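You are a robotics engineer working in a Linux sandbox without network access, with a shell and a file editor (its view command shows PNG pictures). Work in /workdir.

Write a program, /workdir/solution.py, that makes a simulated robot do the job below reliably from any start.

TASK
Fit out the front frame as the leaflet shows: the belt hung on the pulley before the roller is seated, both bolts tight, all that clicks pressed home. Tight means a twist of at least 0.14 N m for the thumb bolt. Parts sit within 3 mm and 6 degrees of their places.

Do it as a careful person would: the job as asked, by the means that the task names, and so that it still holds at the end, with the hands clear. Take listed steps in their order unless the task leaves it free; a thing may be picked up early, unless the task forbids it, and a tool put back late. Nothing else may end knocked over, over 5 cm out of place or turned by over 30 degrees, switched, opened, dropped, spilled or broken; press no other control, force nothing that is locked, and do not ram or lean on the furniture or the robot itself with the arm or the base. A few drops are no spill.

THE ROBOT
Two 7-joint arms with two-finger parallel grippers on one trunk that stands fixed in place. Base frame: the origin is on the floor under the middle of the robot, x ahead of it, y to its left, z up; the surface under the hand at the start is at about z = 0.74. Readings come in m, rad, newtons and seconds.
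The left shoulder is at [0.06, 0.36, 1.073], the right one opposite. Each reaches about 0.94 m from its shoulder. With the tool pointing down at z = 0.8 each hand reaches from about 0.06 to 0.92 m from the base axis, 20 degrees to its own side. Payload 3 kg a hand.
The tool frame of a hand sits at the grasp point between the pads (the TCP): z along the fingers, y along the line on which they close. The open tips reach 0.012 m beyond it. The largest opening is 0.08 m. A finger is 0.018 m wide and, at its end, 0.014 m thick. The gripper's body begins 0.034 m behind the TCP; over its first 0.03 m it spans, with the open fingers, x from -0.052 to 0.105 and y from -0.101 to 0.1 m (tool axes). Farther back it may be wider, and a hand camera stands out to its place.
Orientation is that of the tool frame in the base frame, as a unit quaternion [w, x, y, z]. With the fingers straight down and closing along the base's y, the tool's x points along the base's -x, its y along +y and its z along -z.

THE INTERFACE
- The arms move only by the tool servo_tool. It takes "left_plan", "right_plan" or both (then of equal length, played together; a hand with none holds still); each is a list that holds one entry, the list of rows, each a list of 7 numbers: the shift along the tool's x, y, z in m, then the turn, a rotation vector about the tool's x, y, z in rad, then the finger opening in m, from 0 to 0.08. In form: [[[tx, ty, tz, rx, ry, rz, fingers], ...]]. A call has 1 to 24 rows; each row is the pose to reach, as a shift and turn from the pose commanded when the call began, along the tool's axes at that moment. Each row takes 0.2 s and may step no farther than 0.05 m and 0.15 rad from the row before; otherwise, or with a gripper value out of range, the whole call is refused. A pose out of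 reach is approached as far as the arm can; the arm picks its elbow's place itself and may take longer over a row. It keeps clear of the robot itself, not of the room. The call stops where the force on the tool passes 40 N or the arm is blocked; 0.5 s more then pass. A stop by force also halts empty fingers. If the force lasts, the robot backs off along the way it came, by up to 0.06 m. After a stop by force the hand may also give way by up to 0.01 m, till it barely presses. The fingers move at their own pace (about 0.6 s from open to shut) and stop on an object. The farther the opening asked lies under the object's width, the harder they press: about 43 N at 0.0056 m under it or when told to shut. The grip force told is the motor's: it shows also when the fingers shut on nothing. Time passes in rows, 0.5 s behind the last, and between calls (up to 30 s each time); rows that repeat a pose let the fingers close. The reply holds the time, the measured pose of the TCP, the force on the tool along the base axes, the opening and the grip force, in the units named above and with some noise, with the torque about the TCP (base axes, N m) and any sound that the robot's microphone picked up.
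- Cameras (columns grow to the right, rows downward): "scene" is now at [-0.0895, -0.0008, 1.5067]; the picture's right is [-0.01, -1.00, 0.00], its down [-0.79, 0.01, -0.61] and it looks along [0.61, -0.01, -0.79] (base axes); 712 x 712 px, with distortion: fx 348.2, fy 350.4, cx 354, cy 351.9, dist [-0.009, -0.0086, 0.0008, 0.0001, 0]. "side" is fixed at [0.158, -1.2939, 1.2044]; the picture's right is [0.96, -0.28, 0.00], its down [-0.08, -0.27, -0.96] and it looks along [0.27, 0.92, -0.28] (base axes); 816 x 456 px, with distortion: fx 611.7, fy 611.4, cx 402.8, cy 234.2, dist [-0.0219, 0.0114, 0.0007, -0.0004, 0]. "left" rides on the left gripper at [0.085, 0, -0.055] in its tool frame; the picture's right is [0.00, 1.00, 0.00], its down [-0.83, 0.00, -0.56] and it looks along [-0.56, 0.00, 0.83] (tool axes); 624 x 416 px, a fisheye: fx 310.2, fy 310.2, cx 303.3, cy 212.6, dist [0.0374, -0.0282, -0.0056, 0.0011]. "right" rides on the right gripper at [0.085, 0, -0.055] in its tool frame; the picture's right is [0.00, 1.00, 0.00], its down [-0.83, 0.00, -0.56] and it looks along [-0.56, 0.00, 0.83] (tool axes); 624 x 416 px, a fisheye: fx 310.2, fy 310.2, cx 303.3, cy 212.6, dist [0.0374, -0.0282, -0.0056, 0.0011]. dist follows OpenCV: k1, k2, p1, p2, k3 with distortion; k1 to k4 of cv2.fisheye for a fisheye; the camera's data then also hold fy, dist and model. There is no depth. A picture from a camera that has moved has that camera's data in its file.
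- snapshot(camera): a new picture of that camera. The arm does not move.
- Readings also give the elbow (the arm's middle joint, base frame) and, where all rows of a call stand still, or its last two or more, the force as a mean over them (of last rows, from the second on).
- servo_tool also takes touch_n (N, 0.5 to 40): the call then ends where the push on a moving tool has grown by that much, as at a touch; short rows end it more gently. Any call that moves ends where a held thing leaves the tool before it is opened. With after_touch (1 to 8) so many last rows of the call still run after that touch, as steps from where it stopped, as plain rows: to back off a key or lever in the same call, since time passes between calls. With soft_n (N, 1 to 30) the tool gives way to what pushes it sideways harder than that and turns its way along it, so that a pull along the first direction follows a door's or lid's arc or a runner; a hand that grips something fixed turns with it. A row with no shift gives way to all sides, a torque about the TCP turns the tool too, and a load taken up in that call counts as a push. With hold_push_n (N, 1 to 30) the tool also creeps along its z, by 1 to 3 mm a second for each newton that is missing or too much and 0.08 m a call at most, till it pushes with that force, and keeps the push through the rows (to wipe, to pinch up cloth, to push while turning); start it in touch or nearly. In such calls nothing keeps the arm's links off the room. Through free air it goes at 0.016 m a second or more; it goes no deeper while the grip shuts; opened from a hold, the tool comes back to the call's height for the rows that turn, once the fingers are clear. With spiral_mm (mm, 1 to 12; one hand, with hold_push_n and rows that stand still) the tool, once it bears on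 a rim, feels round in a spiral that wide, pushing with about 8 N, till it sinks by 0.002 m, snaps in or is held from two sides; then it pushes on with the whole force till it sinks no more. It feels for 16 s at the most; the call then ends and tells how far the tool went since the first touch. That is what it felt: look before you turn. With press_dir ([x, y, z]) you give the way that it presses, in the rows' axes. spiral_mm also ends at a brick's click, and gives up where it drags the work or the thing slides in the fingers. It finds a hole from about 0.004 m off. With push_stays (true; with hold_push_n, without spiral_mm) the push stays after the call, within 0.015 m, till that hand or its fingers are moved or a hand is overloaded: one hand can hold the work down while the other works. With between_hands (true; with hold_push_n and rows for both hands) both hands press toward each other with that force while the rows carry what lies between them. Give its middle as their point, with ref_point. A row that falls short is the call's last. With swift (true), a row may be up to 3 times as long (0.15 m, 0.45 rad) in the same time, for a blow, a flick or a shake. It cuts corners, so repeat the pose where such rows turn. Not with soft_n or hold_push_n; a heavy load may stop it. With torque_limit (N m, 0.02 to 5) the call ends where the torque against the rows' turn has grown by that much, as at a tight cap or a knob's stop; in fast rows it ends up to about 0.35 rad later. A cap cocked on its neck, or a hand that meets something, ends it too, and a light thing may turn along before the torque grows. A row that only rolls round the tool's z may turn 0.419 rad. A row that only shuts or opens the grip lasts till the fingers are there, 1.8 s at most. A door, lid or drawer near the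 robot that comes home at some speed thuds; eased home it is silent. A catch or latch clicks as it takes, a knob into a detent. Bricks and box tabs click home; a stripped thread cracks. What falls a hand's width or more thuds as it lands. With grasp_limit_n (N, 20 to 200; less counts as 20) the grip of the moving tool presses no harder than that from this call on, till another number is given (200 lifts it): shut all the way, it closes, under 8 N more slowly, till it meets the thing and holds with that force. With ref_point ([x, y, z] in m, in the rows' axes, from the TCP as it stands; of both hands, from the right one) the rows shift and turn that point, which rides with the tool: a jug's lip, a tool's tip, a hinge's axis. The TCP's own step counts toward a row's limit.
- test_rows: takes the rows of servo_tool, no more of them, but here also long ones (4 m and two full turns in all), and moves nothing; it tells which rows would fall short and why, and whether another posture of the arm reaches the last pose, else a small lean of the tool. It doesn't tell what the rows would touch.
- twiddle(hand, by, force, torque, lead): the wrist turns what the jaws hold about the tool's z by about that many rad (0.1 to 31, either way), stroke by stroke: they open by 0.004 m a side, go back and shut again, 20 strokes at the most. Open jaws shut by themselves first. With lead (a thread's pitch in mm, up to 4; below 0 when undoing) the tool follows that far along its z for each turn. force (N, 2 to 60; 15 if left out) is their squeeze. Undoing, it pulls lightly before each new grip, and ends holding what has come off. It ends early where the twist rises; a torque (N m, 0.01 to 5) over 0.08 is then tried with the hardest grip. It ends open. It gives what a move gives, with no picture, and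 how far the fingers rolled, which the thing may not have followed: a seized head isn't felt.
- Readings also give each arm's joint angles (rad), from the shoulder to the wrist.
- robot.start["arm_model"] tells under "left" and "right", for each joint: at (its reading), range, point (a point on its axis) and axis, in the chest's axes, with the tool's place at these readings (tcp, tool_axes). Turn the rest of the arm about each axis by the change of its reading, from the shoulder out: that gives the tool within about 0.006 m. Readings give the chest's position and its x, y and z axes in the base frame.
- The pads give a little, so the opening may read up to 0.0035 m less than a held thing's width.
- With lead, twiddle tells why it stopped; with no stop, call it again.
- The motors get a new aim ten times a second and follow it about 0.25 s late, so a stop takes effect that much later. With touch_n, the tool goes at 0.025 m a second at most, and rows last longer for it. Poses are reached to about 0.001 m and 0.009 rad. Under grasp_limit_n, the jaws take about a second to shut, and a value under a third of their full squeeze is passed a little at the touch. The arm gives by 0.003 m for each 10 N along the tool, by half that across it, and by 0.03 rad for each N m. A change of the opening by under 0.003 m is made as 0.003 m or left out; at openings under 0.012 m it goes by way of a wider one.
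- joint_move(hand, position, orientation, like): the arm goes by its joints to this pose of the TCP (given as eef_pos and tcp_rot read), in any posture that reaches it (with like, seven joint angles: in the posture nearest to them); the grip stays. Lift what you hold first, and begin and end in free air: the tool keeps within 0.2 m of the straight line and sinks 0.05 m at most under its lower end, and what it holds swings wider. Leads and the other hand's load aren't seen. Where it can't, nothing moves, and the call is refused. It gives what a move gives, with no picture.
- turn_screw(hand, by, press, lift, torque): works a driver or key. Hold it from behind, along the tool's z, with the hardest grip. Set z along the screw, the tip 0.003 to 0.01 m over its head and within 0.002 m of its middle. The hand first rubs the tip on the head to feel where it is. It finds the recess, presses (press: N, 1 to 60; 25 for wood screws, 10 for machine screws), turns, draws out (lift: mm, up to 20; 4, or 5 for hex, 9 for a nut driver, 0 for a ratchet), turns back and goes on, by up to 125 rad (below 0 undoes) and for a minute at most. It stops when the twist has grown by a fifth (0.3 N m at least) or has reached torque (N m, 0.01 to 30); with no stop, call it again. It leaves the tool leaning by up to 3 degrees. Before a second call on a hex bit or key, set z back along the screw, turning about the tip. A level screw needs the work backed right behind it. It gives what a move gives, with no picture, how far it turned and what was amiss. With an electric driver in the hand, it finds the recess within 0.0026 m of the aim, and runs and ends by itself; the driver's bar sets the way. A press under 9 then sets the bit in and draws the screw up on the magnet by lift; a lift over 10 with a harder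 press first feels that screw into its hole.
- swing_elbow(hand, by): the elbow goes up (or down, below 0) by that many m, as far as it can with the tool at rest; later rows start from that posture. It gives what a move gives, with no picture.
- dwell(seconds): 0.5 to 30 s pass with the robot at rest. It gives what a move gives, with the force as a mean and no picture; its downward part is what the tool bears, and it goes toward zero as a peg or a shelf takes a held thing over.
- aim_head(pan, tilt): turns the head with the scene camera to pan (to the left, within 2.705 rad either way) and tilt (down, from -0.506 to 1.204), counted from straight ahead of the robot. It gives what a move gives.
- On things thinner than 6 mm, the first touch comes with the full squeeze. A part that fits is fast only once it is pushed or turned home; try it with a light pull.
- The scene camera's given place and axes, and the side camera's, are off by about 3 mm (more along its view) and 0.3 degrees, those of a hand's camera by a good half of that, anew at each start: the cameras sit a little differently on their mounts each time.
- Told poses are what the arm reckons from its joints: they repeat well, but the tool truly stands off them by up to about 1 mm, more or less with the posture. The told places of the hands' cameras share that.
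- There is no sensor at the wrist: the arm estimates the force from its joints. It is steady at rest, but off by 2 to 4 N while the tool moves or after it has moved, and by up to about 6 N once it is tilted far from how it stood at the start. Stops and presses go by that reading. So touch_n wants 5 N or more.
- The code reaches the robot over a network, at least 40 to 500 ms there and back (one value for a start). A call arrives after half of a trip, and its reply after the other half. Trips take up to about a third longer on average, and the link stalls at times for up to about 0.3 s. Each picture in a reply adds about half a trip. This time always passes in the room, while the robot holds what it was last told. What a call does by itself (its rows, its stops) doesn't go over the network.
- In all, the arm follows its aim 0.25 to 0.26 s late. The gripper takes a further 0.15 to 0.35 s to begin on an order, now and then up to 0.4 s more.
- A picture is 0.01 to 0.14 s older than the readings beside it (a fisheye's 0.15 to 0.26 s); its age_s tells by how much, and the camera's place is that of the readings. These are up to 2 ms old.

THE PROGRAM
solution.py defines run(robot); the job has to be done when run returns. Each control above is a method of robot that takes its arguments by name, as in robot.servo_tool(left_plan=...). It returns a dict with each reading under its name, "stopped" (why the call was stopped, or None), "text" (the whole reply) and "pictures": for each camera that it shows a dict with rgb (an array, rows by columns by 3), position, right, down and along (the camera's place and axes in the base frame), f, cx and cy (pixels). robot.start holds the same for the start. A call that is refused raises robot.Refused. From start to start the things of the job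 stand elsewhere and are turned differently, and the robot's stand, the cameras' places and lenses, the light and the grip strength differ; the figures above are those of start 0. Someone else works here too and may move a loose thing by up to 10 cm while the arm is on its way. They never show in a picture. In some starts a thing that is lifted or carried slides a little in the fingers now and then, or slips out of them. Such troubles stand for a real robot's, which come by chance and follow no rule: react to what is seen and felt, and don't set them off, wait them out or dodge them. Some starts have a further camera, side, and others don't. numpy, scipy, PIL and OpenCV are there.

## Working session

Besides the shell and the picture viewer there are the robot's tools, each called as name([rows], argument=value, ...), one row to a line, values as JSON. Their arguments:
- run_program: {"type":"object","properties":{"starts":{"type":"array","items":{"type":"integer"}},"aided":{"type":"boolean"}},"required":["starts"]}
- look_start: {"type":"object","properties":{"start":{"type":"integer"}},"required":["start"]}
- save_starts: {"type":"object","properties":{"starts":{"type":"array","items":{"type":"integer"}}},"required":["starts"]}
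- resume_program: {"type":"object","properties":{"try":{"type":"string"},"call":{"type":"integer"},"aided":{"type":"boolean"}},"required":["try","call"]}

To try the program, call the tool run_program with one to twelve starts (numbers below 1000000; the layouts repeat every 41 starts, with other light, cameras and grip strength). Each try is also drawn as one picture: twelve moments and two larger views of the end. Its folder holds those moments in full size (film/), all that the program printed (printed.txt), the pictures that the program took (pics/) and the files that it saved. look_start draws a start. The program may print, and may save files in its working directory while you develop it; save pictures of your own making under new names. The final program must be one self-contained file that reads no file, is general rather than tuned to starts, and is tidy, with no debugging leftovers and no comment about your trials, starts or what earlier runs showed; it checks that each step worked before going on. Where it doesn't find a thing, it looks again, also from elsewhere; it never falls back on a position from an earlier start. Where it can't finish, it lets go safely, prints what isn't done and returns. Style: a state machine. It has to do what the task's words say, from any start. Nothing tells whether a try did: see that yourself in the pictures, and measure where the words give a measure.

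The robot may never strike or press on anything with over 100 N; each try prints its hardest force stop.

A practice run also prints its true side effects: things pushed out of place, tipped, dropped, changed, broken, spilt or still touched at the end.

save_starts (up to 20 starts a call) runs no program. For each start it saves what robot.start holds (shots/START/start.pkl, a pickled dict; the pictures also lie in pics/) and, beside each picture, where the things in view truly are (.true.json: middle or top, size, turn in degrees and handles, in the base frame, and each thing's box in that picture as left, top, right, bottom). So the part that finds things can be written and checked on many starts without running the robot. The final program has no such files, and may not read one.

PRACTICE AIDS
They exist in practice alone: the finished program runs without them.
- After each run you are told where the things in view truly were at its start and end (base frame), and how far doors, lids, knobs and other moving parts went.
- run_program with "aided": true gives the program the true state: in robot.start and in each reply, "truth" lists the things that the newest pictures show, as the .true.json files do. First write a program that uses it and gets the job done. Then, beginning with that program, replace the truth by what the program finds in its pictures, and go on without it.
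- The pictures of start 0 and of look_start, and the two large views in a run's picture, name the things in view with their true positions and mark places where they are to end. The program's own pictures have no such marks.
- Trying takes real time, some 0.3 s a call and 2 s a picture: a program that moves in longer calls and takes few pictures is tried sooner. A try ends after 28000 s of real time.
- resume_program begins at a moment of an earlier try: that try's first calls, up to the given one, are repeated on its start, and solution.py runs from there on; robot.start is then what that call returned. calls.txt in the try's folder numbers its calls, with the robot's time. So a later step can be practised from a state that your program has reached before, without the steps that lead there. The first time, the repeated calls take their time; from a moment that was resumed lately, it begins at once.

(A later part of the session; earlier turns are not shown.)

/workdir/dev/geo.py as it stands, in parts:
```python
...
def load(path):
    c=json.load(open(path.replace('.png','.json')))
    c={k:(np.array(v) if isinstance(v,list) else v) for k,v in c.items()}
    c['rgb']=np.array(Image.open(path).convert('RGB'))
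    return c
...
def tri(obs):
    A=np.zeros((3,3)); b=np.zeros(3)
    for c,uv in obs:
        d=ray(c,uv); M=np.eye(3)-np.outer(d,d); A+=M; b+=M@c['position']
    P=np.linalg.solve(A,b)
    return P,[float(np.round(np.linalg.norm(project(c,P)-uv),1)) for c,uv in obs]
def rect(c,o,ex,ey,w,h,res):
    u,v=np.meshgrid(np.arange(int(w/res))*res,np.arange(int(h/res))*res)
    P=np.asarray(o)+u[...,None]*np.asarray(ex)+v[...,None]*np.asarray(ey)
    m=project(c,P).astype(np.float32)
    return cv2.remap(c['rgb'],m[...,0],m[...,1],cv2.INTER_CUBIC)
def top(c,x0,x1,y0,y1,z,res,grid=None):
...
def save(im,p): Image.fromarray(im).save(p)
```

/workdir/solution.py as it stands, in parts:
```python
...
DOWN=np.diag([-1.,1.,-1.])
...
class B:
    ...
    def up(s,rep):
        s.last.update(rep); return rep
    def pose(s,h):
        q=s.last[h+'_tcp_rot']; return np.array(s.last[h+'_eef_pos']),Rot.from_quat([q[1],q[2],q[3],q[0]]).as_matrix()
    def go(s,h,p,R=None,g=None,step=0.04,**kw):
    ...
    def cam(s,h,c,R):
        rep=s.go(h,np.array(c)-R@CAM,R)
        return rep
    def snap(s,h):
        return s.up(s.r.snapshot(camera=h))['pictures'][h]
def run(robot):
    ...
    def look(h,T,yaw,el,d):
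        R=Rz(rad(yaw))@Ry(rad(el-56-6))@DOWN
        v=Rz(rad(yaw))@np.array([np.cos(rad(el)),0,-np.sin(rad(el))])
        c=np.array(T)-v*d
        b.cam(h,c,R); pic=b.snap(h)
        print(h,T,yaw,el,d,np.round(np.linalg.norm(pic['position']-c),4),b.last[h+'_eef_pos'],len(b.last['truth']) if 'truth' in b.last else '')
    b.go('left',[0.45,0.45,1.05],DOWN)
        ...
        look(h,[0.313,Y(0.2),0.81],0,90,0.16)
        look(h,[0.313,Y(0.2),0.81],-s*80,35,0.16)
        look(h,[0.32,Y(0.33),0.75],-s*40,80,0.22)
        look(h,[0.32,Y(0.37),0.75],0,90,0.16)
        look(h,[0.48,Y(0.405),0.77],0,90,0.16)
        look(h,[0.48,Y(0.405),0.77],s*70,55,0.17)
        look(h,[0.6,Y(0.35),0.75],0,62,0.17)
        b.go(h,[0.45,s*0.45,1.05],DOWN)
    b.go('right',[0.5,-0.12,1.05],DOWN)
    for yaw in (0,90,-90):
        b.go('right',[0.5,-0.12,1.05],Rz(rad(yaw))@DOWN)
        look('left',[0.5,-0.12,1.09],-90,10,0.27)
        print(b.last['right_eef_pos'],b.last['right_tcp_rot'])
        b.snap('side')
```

run_program(starts=[1], aided=true)

```text
start 1: the program ran to its end; ended at 113 s after 100 calls; force stops 0; side effects: none; picture: runs/004_start1/film.png
truly, at the start (base frame, m): drive roller middle [0.313, -0.015, 0.813], turned -90.0 degrees; ribbed belt middle [0.319, -0.423, 0.744], turned -81.0 degrees; frame wheel middle [0.44, 0.39, 0.769], turned -90.0 degrees; motor pad middle [0.608, 0.353, 0.749], turned -114.0 degrees; frame wheel middle [0.44, -0.42, 0.769], turned -90.0 degrees; motor pad middle [0.642, -0.425, 0.749], turned -117.0 degrees; finned power module middle [0.31, 0.373, 0.755], turned -93.0 degrees; capacitor middle [0.373, 0.358, 0.758], turned -92.0 degrees; cord grommet middle [0.35, 0.251, 0.751], turned 34.0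 degrees; wheel hood middle [0.452, 0.305, 0.754], turned -101.0 degrees; deck cushion middle [0.549, 0.284, 0.747], turned -88.0 degrees; corner bumper middle [0.599, 0.272, 0.75], turned -60.0 degrees; thumb bolt middle [0.525, 0.39, 0.763], turned -90.0 degrees; wheel hood middle [0.452, -0.349, 0.754], turned -103.0 degrees; deck cushion middle [0.433, -0.281, 0.747], turned -85.0 degrees; corner bumper middle [0.63, -0.318, 0.75], turned -76.0 degrees
truly, at the end (base frame, m): drive roller middle [0.313, -0.015, 0.813], turned -90.0 degrees; ribbed belt middle [0.319, -0.423, 0.744], turned -81.0 degrees; frame wheel middle [0.44, 0.39, 0.769], turned -90.0 degrees; motor pad middle [0.608, 0.353, 0.749], turned -114.0 degrees; frame wheel middle [0.44, -0.42, 0.769], turned -90.0 degrees; motor pad middle [0.642, -0.425, 0.749], turned -117.0 degrees; finned power module middle [0.31, 0.373, 0.755], turned -93.0 degrees; capacitor middle [0.373, 0.358, 0.758], turned -92.0 degrees; cord grommet middle [0.35, 0.251, 0.751], turned 34.0 degrees; wheel hood middle [0.452, 0.305, 0.754], turned -101.0 degrees; deck cushion middle [0.549, 0.284, 0.747], turned -88.0 degrees; corner bumper middle [0.599, 0.272, 0.75], turned -60.0 degrees; thumb bolt middle [0.525, 0.39, 0.763], turned -90.0 degrees; wheel hood middle [0.452, -0.349, 0.754], turned -103.0 degrees; deck cushion middle [0.433, -0.281, 0.747], turned -85.0 degrees; corner bumper middle [0.63, -0.318, 0.75], turned -76.0 degrees
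 0.9962] 16
right [0.313, -0.21500000000000002, 0.81] 0 90 0.16 0.0019 [0.3625, -0.2142, 0.8821] 16
right [0.313, -0.21500000000000002, 0.81] 80 35 0.16 0.0204 [0.3194, -0.2396, 0.8886] 16
right [0.32, -0.34500000000000003, 0.75] 40 80 0.22 0.0021 [0.34, -0.3287, 0.8888] 16
right [0.32, -0.385, 0.75] 0 90 0.16 0.0013 [0.3696, -0.3843, 0.8217] 16
right [0.48, -0.42000000000000004, 0.77] 0 90 0.16 0.0015 [0.5288, -0.4211, 0.8422] 16
right [0.48, -0.42000000000000004, 0.77] -70 55 0.17 0.0008 [0.4781, -0.4145, 0.865] 16
right [0.6, -0.365, 0.75] 0 62 0.17 0.0014 [0.6051, -0.3646, 0.8447] 16
left [0.5, 0.085, 0.78] 0 85 0.33 0.0015 [0.5277, 0.085, 1.0247] 16
left [0.55, -0.015, 0.78] 0 90 0.19 0.0013 [0.5994, -0.0142, 0.8815] 16
left [0.61, 0.045, 0.8] 0 90 0.14 0.0017 [0.6586, 0.0445, 0.852] 16
left [0.56, 0.085, 0.77] 0 62 0.15 0.0021 [0.575, 0.0861, 0.8459] 16
left [0.55, 0.15500000000000003, 0.78] 0 90 0.16 0.0018 [0.5997, 0.1539, 0.8525] 16
left [0.56, 0.22499999999999998, 0.8] 0 90 0.14 0.0011 [0.6092, 0.226, 0.8516] 16
left [0.44, 0.195, 0.8] 0 90 0.14 0.0027 [0.4895, 0.1951, 0.8499] 16
left [0.44, 0.195, 0.8] 0 55 0.15 0.0014 [0.4455, 0.1949, 0.88] 16
left [0.44, 0.195, 0.8] -80 45 0.14 0.0017 [0.4393, 0.197, 0.8707] 16
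left [0.56, 0.22499999999999998, 0.79] -80 45 0.15 0.0013 [0.5587, 0.2337, 0.8684] 16
left [0.5, 0.185, 0.79] -80 65 0.3 0.0021 [0.4916, 0.2283, 1.0021] 16
left [0.5, 0.185, 0.79] 80 65 0.3 0.0018 [0.4924, 0.1414, 1.0021] 16
left [0.53, 0.15500000000000003, 0.78] 80 62 0.17 0.0019 [0.5311, 0.1592, 0.8758] 16
left [0.45, 0.285, 0.75] 0 80 0.33 0.0018 [0.4565, 0.2848, 0.9968] 16
left [0.313, 0.185, 0.81] 0 90 0.16 0.0012 [0.3623, 0.185, 0.8819] 16
left [0.313, 0.185, 0.81] -80 35 0.16 0.0143 [0.3167, 0.2108, 0.8889] 16
left [0.32, 0.315, 0.75] -40 80 0.22 0.0018 [0.339, 0.2989, 0.8885] 16
left [0.32, 0.355, 0.75] 0 90 0.16 0.0017 [0.3694, 0.3544, 0.8211] 16
left [0.48, 0.39, 0.77] 0 90 0.16 0.0012 [0.5298, 0.3895, 0.8418] 16
left [0.48, 0.39, 0.77] 70 55 0.17 0.0016 [0.4781, 0.3842, 0.8653] 16
left [0.6, 0.33499999999999996, 0.75] 0 62 0.17 0.0016 [0.6049, 0.3338, 0.8452] 16
left [0.5, -0.12, 1.09] -90 10 0.27 0.0026 [0.4984, 0.0498, 1.1709] 16
[0.5004, -0.1199, 1.0501] [0.0, 0.001, 1.0, 0.002]
left [0.5, -0.12, 1.09] -90 10 0.27 0.002 [0.5004, 0.0499, 1.17] 16
[0.5001, -0.1201, 1.0498] [0.001, 0.708, -0.706, 0.004]
left [0.5, -0.12, 1.09] -90 10 0.27 0.002 [0.5004, 0.0499, 1.1701] 16
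[0.5003, -0.1198, 1.0501] [-0.001, 0.707, 0.707, 0.0]
```

```bash
cd /workdir/dev; cat >> geo.py <<'E'
import glob
def pics(run,cam='*'):
    return sorted(glob.glob(f'/workdir/runs/{run}*/pics/*_{cam}.png'),key=lambda f:int(f.split('/')[-1].split('_')[0]))
def sheet(fs,out,cols=3,scale=1.0):
    ims=[]
    for f in fs:
        im=np.array(Image.open(f).convert('RGB'))
        if 'left' in f or 'right' in f: im=im[::-1,::-1]
        im=cv2.resize(im,(int(624*scale),int(416*scale)),interpolation=cv2.INTER_CUBIC if scale>1 else cv2.INTER_AREA)
        cv2.putText(im,f.split('/')[-1][:-4],(60,18),0,0.6,(255,255,0),2); ims.append(im)
    tile(ims,out,cols)
def tile(ims,out,cols):
    ims=[np.dstack([i]*3) if i.ndim==2 else i for i in ims]
    h=max(i.shape[0] for i in ims); w=max(i.shape[1] for i in ims)
    ims=[np.pad(i,((0,h-i.shape[0]),(0,w-i.shape[1]),(0,0))) for i in ims]
    while len(ims)%cols: ims.append(np.zeros_like(ims[0]))
    save(np.vstack([np.hstack(ims[i:i+cols]) for i in range(0,len(ims),cols)]),out)
E
python3 - <<'E'
from geo import *
fs=pics('004','right')[1:]
sheet(fs[:12],'/tmp/a.png',3,0.85); sheet(fs[12:],'/tmp/b.png',3,0.85)
fs=pics('004','left')[1:]
sheet(fs[:12],'/tmp/c.png',3,0.85); sheet(fs[12:],'/tmp/d.png',3,0.85)
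E
```

```text
(no output)
```

View /tmp/a.png

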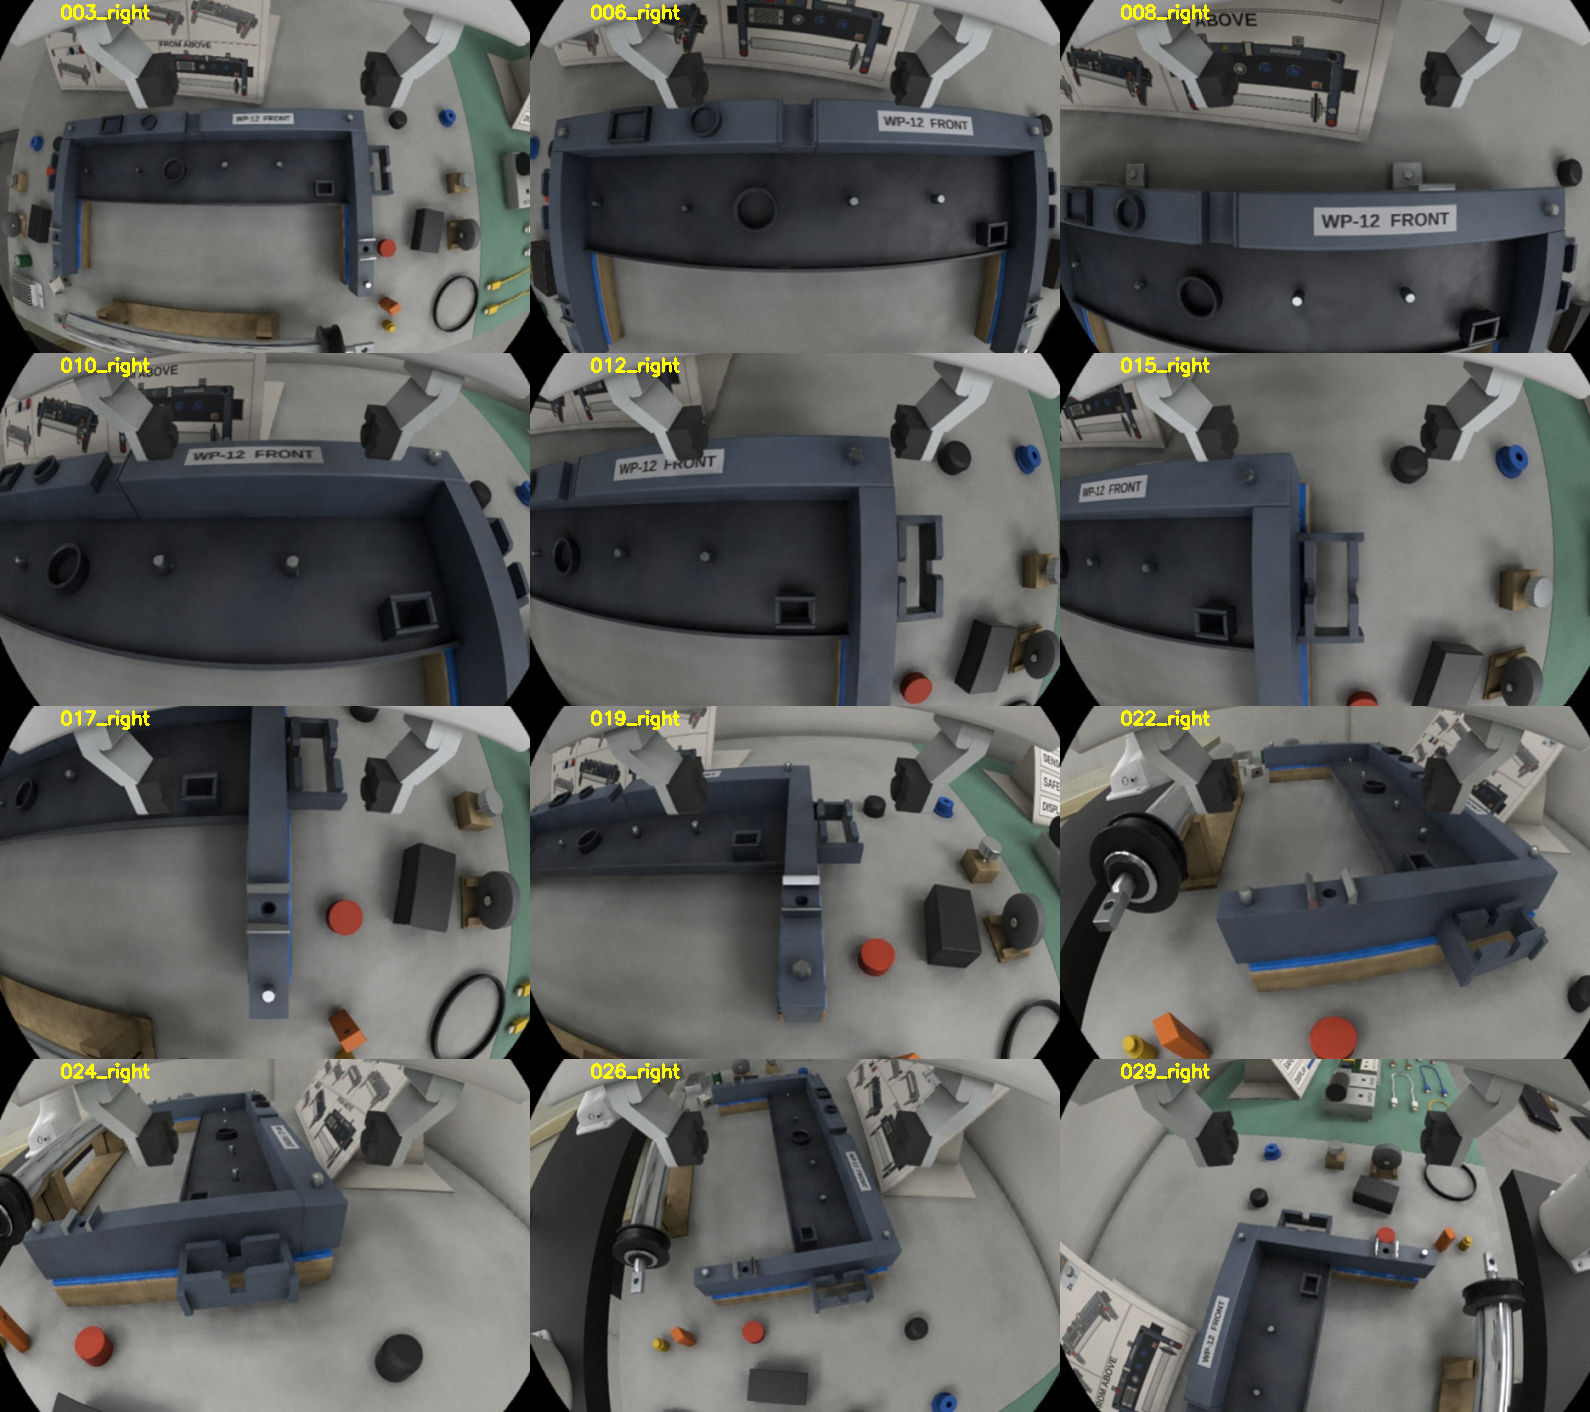

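View /tmp/b.png

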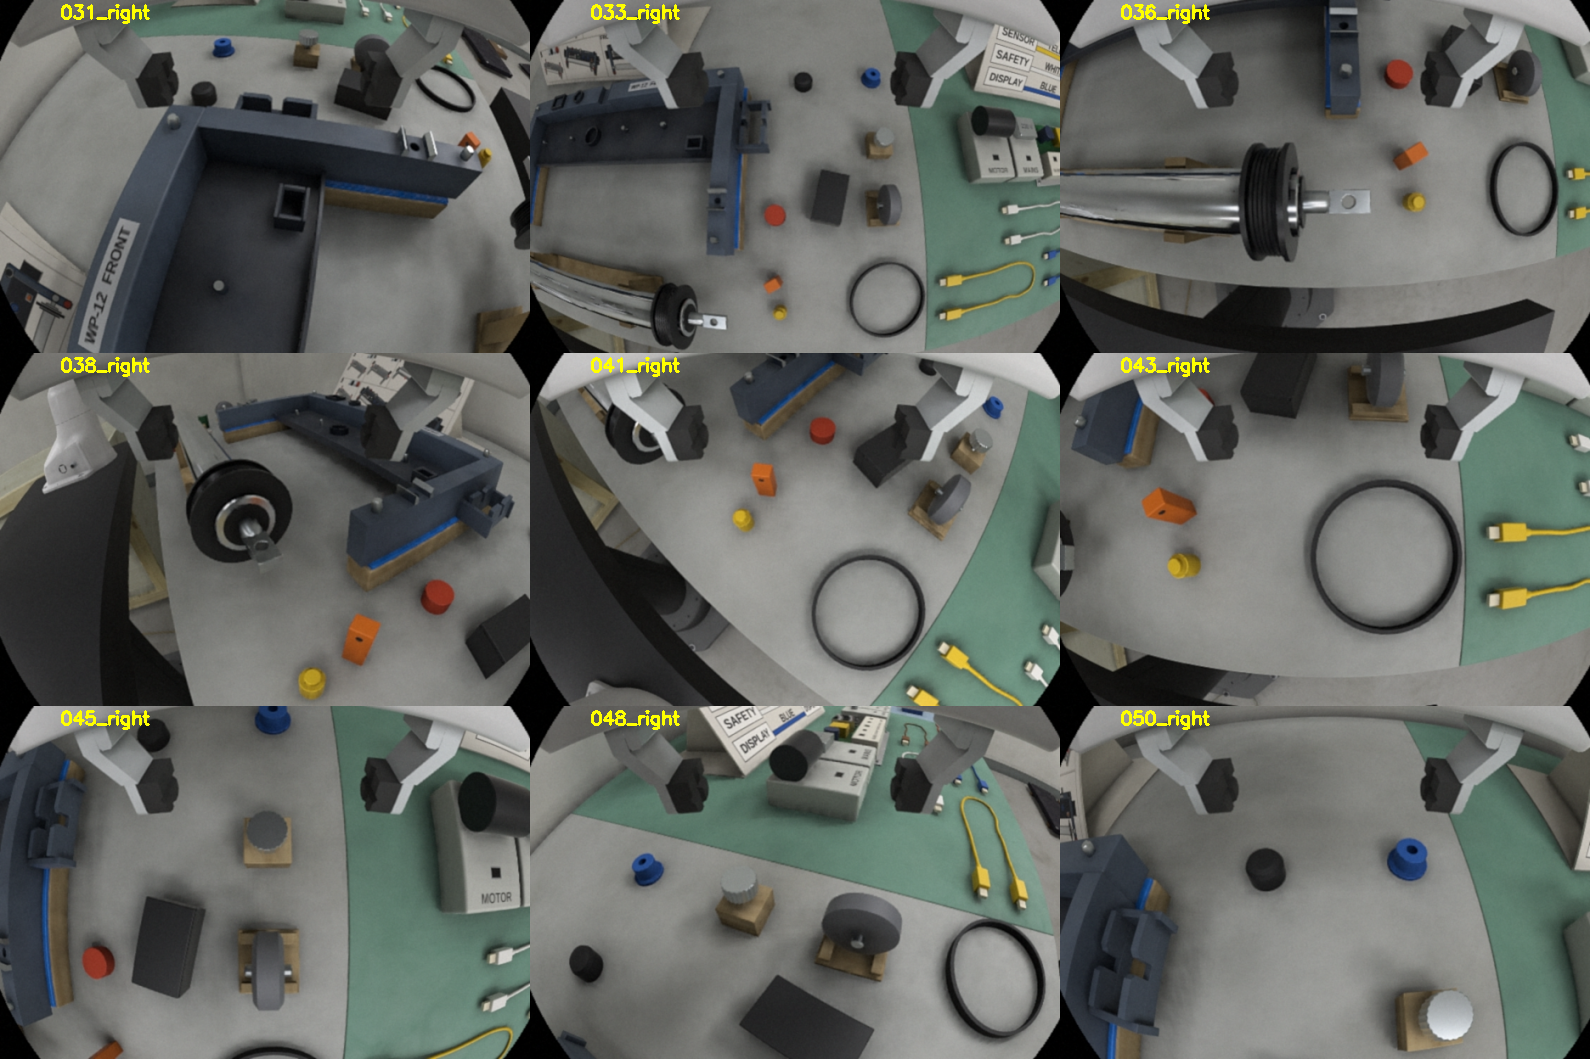

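View /tmp/c.png

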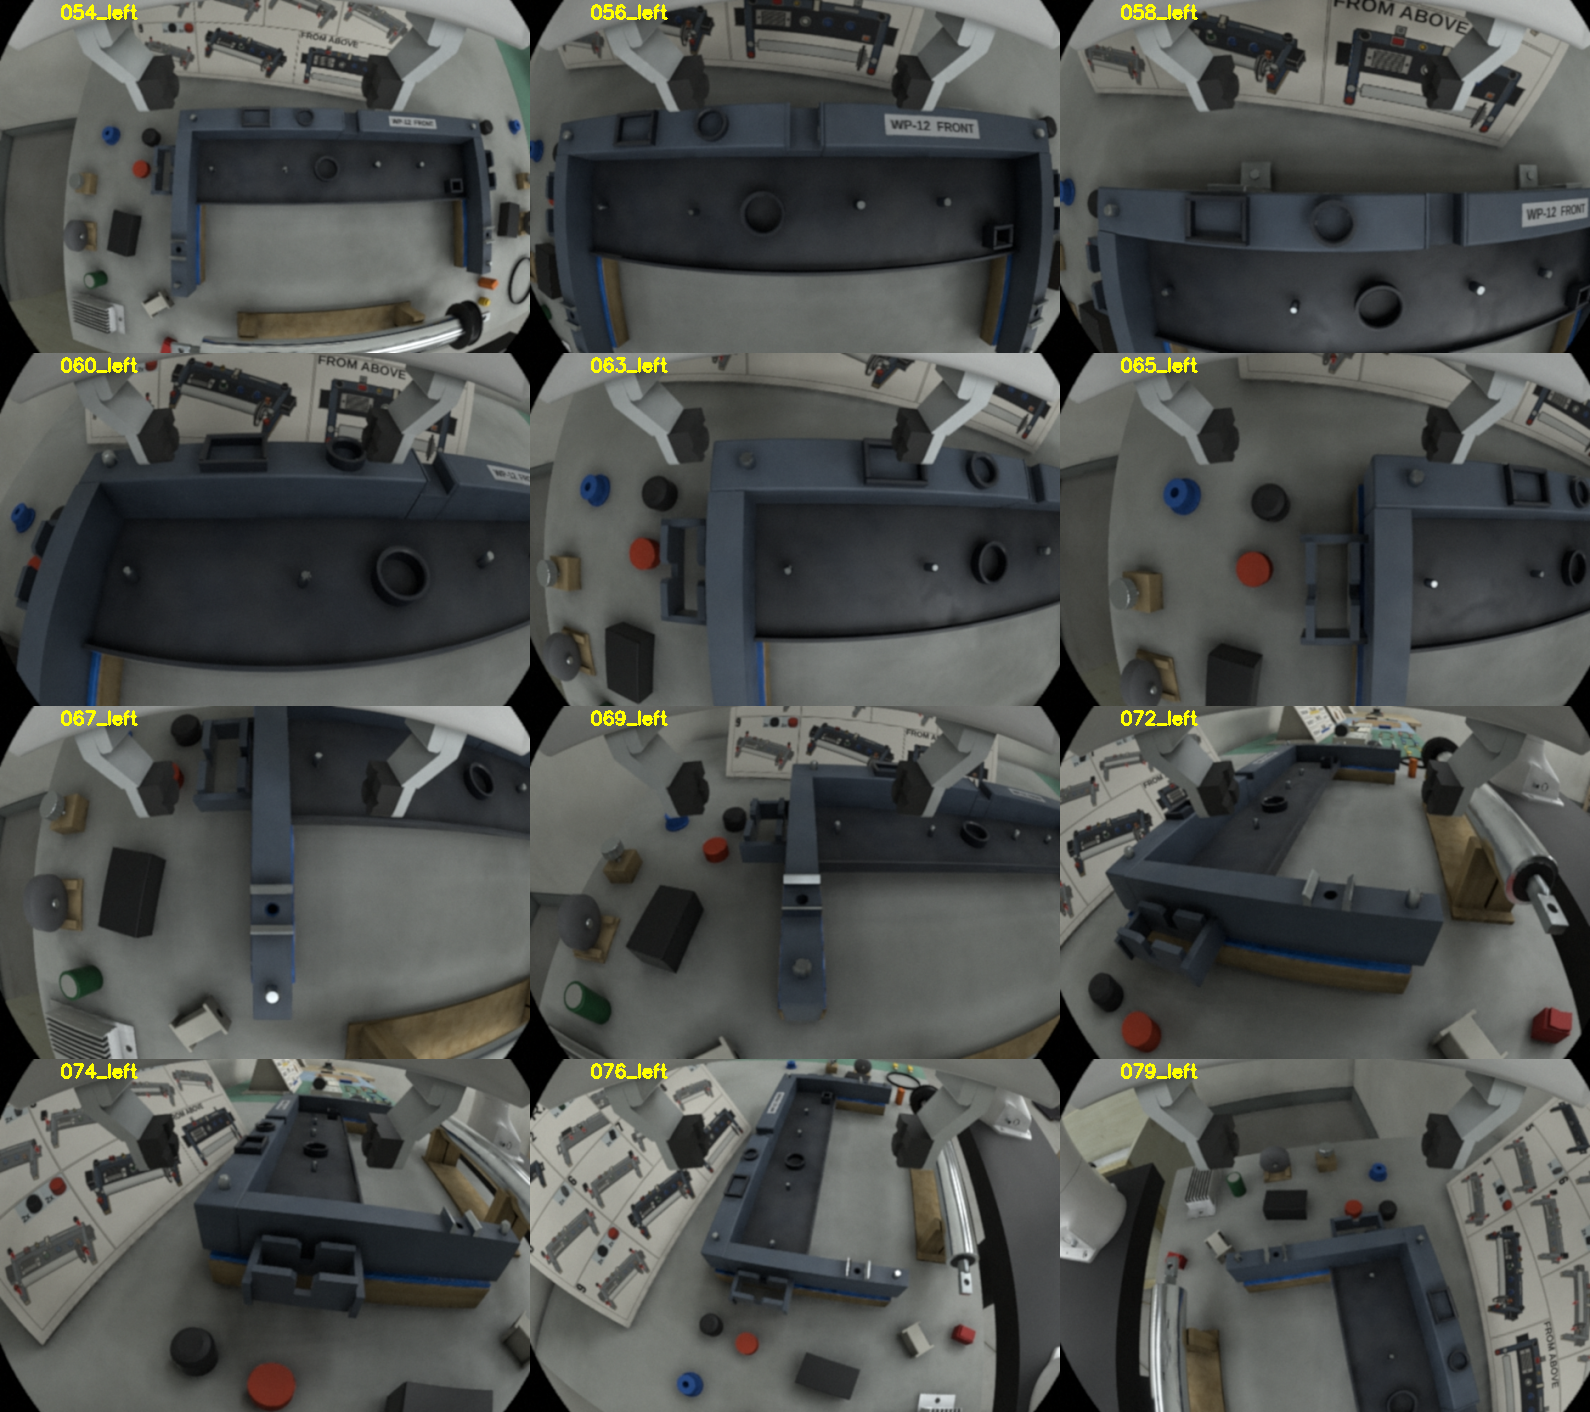

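View /tmp/d.png

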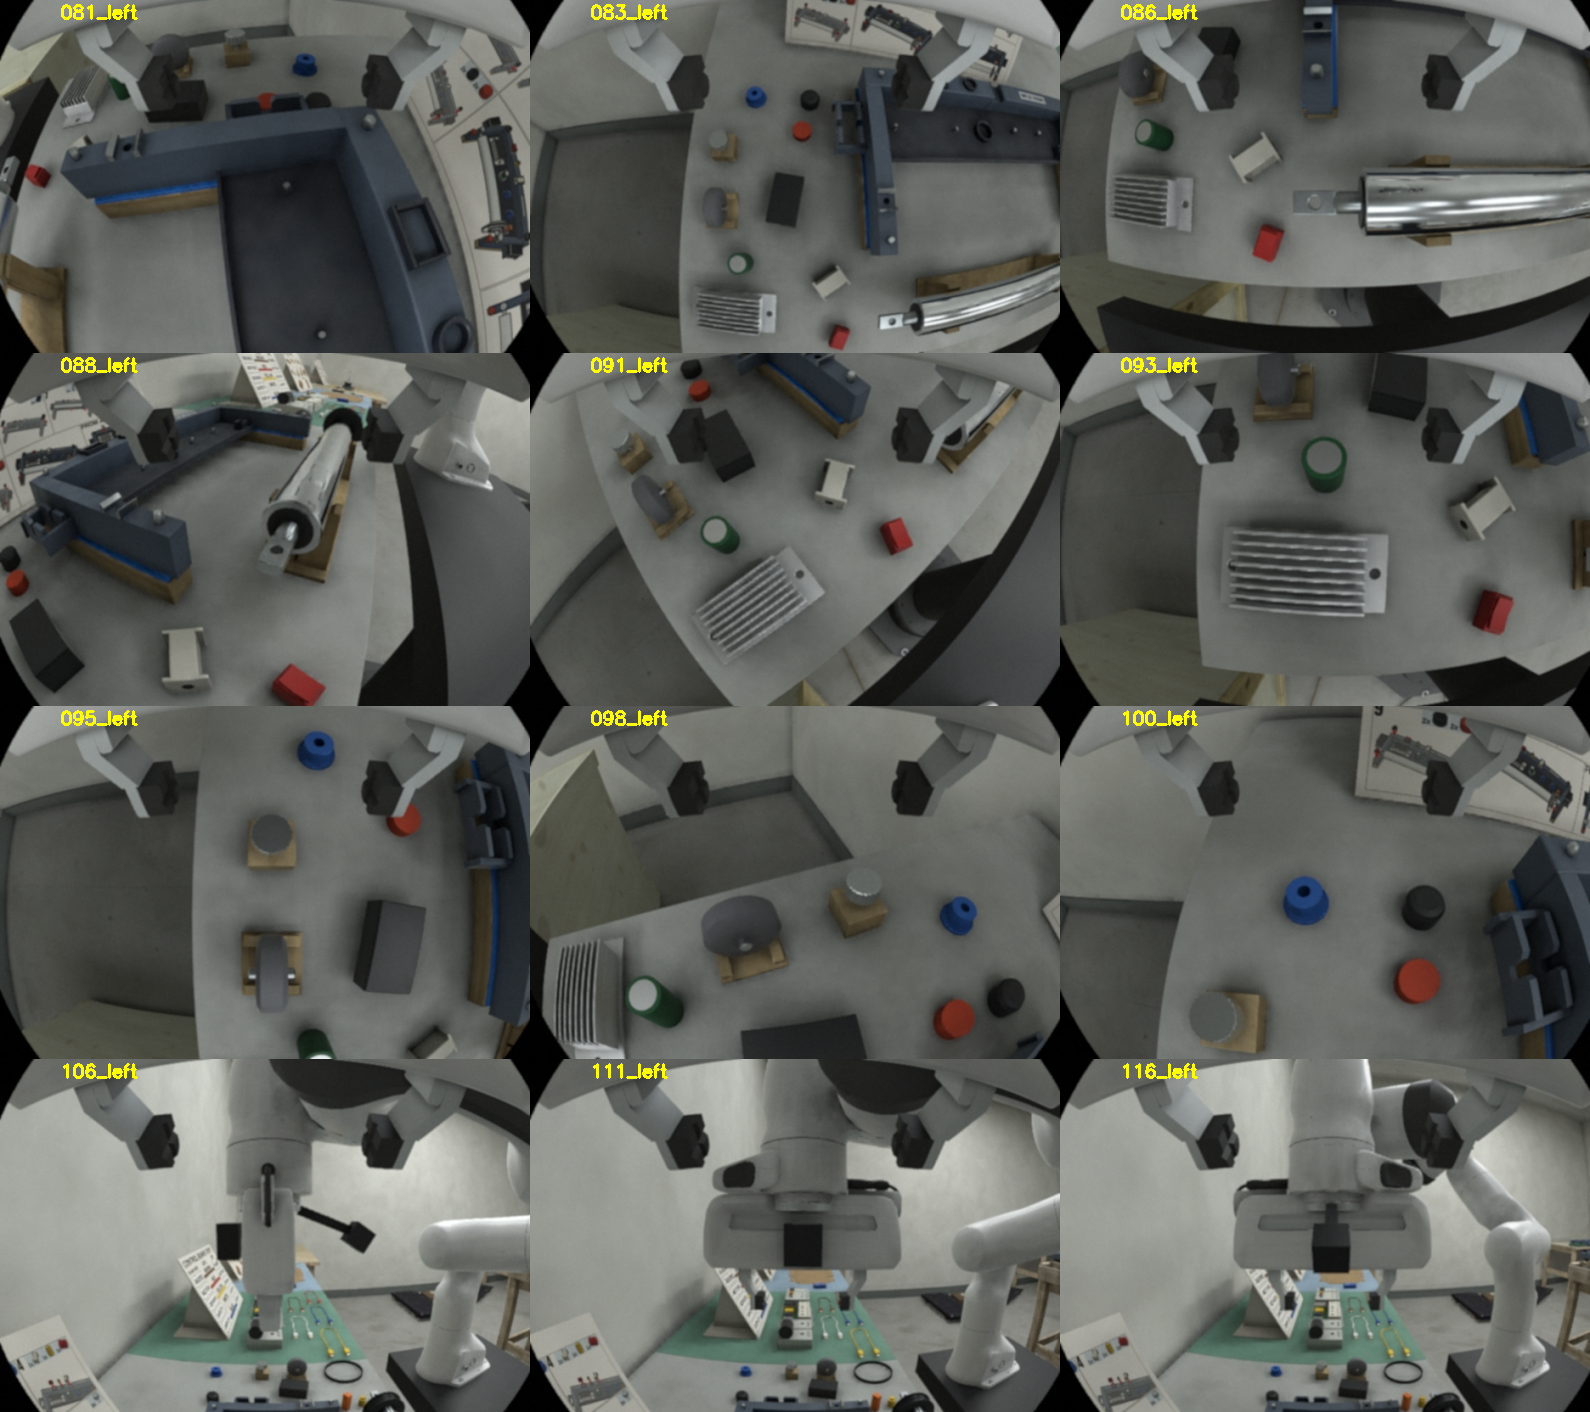

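```bash
cd /workdir/dev; python3 - <<'E'
from geo import *
fs=pics('004','left')[-3:]
ims=[]
for f,yy in zip(fs,(-0.12,-0.12,-0.12+0.09)):
    c=load(f); res=0.0004
    im=rect(c,[0.5+0.13,yy,1.05+0.2],[-1,0,0],[0,0,-1],0.26,0.23,res).copy()
    for x in range(-120,121,20):
        for z in range(-20,201,20):
            cv2.circle(im,(int((0.13+x/1000)/res),int((0.2-z/1000)/res)),2,(255,0,0) if x and z else (0,0,255),-1)
    ims.append(im)
c=load(fs[0]); ims.append(cv2.resize(c['rgb'][270:416,60:220],None,fx=4,fy=4,interpolation=cv2.INTER_CUBIC))
tile(ims,'/tmp/a.png',2)
E
```

```text
(no output)
```

View /tmp/a.png

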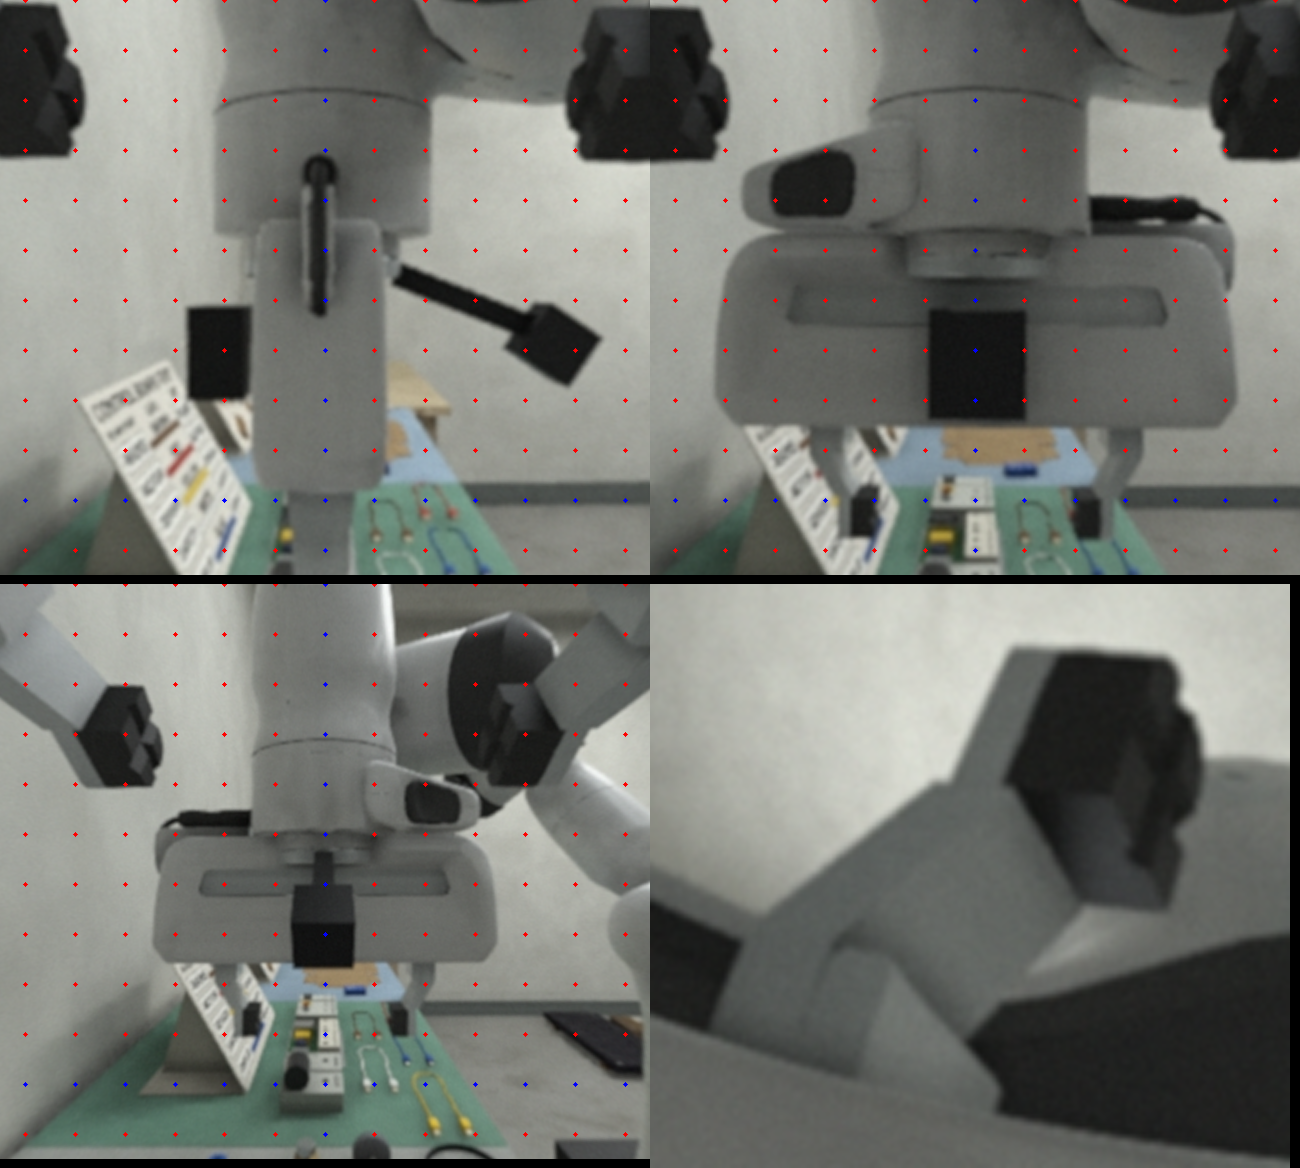

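```bash
cd /workdir/dev
python3 - <<'E'
from geo import *
L=lambda n:load(glob.glob(f'../runs/004_start1/pics/{n:03d}_*.png')[0])
def S(n,k,x,y):
    # sheet coords -> picture
    return (L(n),(623-(x-530*(k%3))/0.85,415-(y-353*(k//3))/0.85))
np.set_printoptions(precision=4,suppress=True)
print('pad pin1',tri([S(6,1,854,202),S(8,2,1297,301),S(10,3,158,561),S(12,4,618,553)]))
print('pad pin2',tri([S(6,1,941,199),S(8,2,1411,298),S(10,3,293,562),S(12,4,705,556)]))
print('cush pin',tri([S(17,6,268,996),S(22,8,1245,891),S(29,11,1425,1252),S(3,0,368,285)]))
print('hole',tri([S(17,6,268,908),S(22,8,1330,893),S(19,7,801,901)]))
print('bump pin',tri([S(15,5,1247,474),S(12,4,856,453),S(24,9,319,1176),S(10,3,437,453)]))
print('far corner',tri([S(15,5,1289,454),S(12,4,893,438),S(24,9,347,1198)]))
print('near corner',tri([S(17,6,288,1018),S(22,8,1217,913)]))
print('mod pin1',tri([S(58,2,1294,310),S(63,4,935,567),S(60,3,306,575)]))
print('mod pin2',tri([S(65,5,1434,583),S(63,4,787,570),S(60,3,127,570)]))
print('cush pinL',tri([S(67,6,272,997),S(72,8,1414,894),S(76,10,898,1273)]))
tile([top(L(15),0.5,0.64,-0.3,-0.13,0.80,0.00025,0.01),top(L(17),0.37,0.51,-0.3,-0.13,0.80,0.00025,0.01),
top(L(58),0.56,0.68,-0.05,0.15,0.80,0.0003,0.01),top(L(12),0.48,0.62,-0.23,-0.06,0.772,0.00025,0.01)],'/tmp/a.png',2)
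E
```

```text
pad pin1 (array([ 0.548 , -0.0534,  0.7831]), [1.9, 1.7, 1.4, 1.3])
pad pin2 (array([ 0.5485, -0.1241,  0.7839]), [2.2, 1.8, 0.9, 1.4])
cush pin (array([ 0.3982, -0.2242,  0.8177]), [3.0, 1.4, 2.0, 0.8])
hole (array([ 0.4393, -0.2234,  0.8092]), [0.4, 0.2, 0.4])
bump pin (array([ 0.6   , -0.2112,  0.8173]), [0.7, 0.6, 0.6, 0.8])
far corner (array([ 0.6116, -0.2328,  0.8132]), [3.0, 2.0, 1.2])
near corner (array([ 0.3836, -0.2335,  0.8133]), [0.1, 0.1])
mod pin1 (array([0.5406, 0.0673, 0.7834]), [1.8, 0.2, 2.3])
mod pin2 (array([0.5411, 0.1617, 0.7833]), [0.6, 0.8, 0.3])
cush pinL (array([0.3974, 0.1941, 0.8147]), [1.3, 4.5, 1.6])
```

View /tmp/a.png

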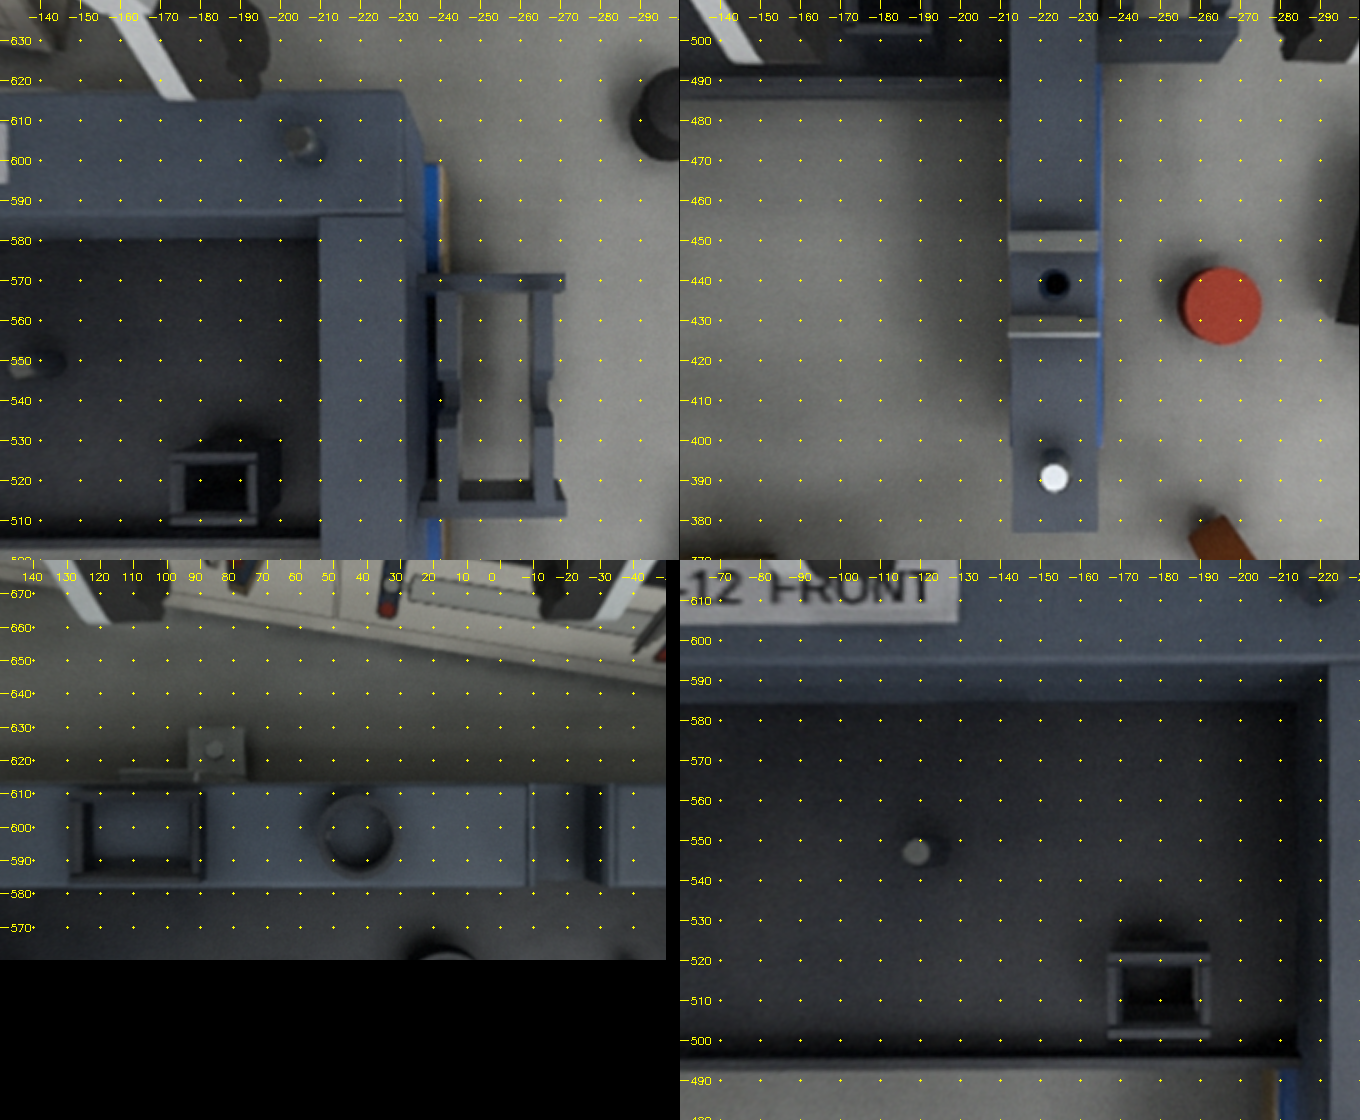

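```bash
cd /workdir/dev; python3 - <<'E'
s=open('../solution.py').read()
s=s.replace("b.cam(h,c,R); pic=b.snap(h)","b.cam(h,c,R); b.up(robot.dwell(seconds=1.0)); pic=b.snap(h)")
s=s.replace("        print(h,T,yaw","        0 and print(h,T,yaw")
s=s[:s.index("    b.go('right',[0.5,-0.12,1.05],DOWN)")]
s+='''
    def show(t,tgt):
        p,R=b.pose('right'); print(t,b.last['clock'],np.round((p-tgt)*1000,1),np.round(Rot.from_matrix(R@DOWN.T).as_rotvec()*1000),b.last['right_wrist_force'],b.last['right_width'])
    tgt=np.array([0.5,-0.3,0.95]); b.go('right',tgt,DOWN); show('go',tgt)
    for i in range(3): b.up(robot.dwell(seconds=0.5)); show('dw',tgt)
    for i in range(3): b.go('right',tgt,DOWN); show('fix',tgt)
    for d in ([.0005,0,0],[0,.0005,0],[0,0,-.05],[0,0,-.02],[-.005,0,0]):
        tgt=tgt+d; b.go('right',tgt,DOWN,step=0.005); show('st',tgt); b.up(robot.dwell(seconds=1)); show('dw',tgt)
    print(robot.test_rows(right_plan=[[[-0.5,0,0,0,0,0,0.08]]])['text'])
    print(robot.test_rows(right_plan=[[[-0.1,0,0,0,0,0,0.08]]]))
'''
open('../solution.py','w').write(s)
E
```

```text
(no output)
```

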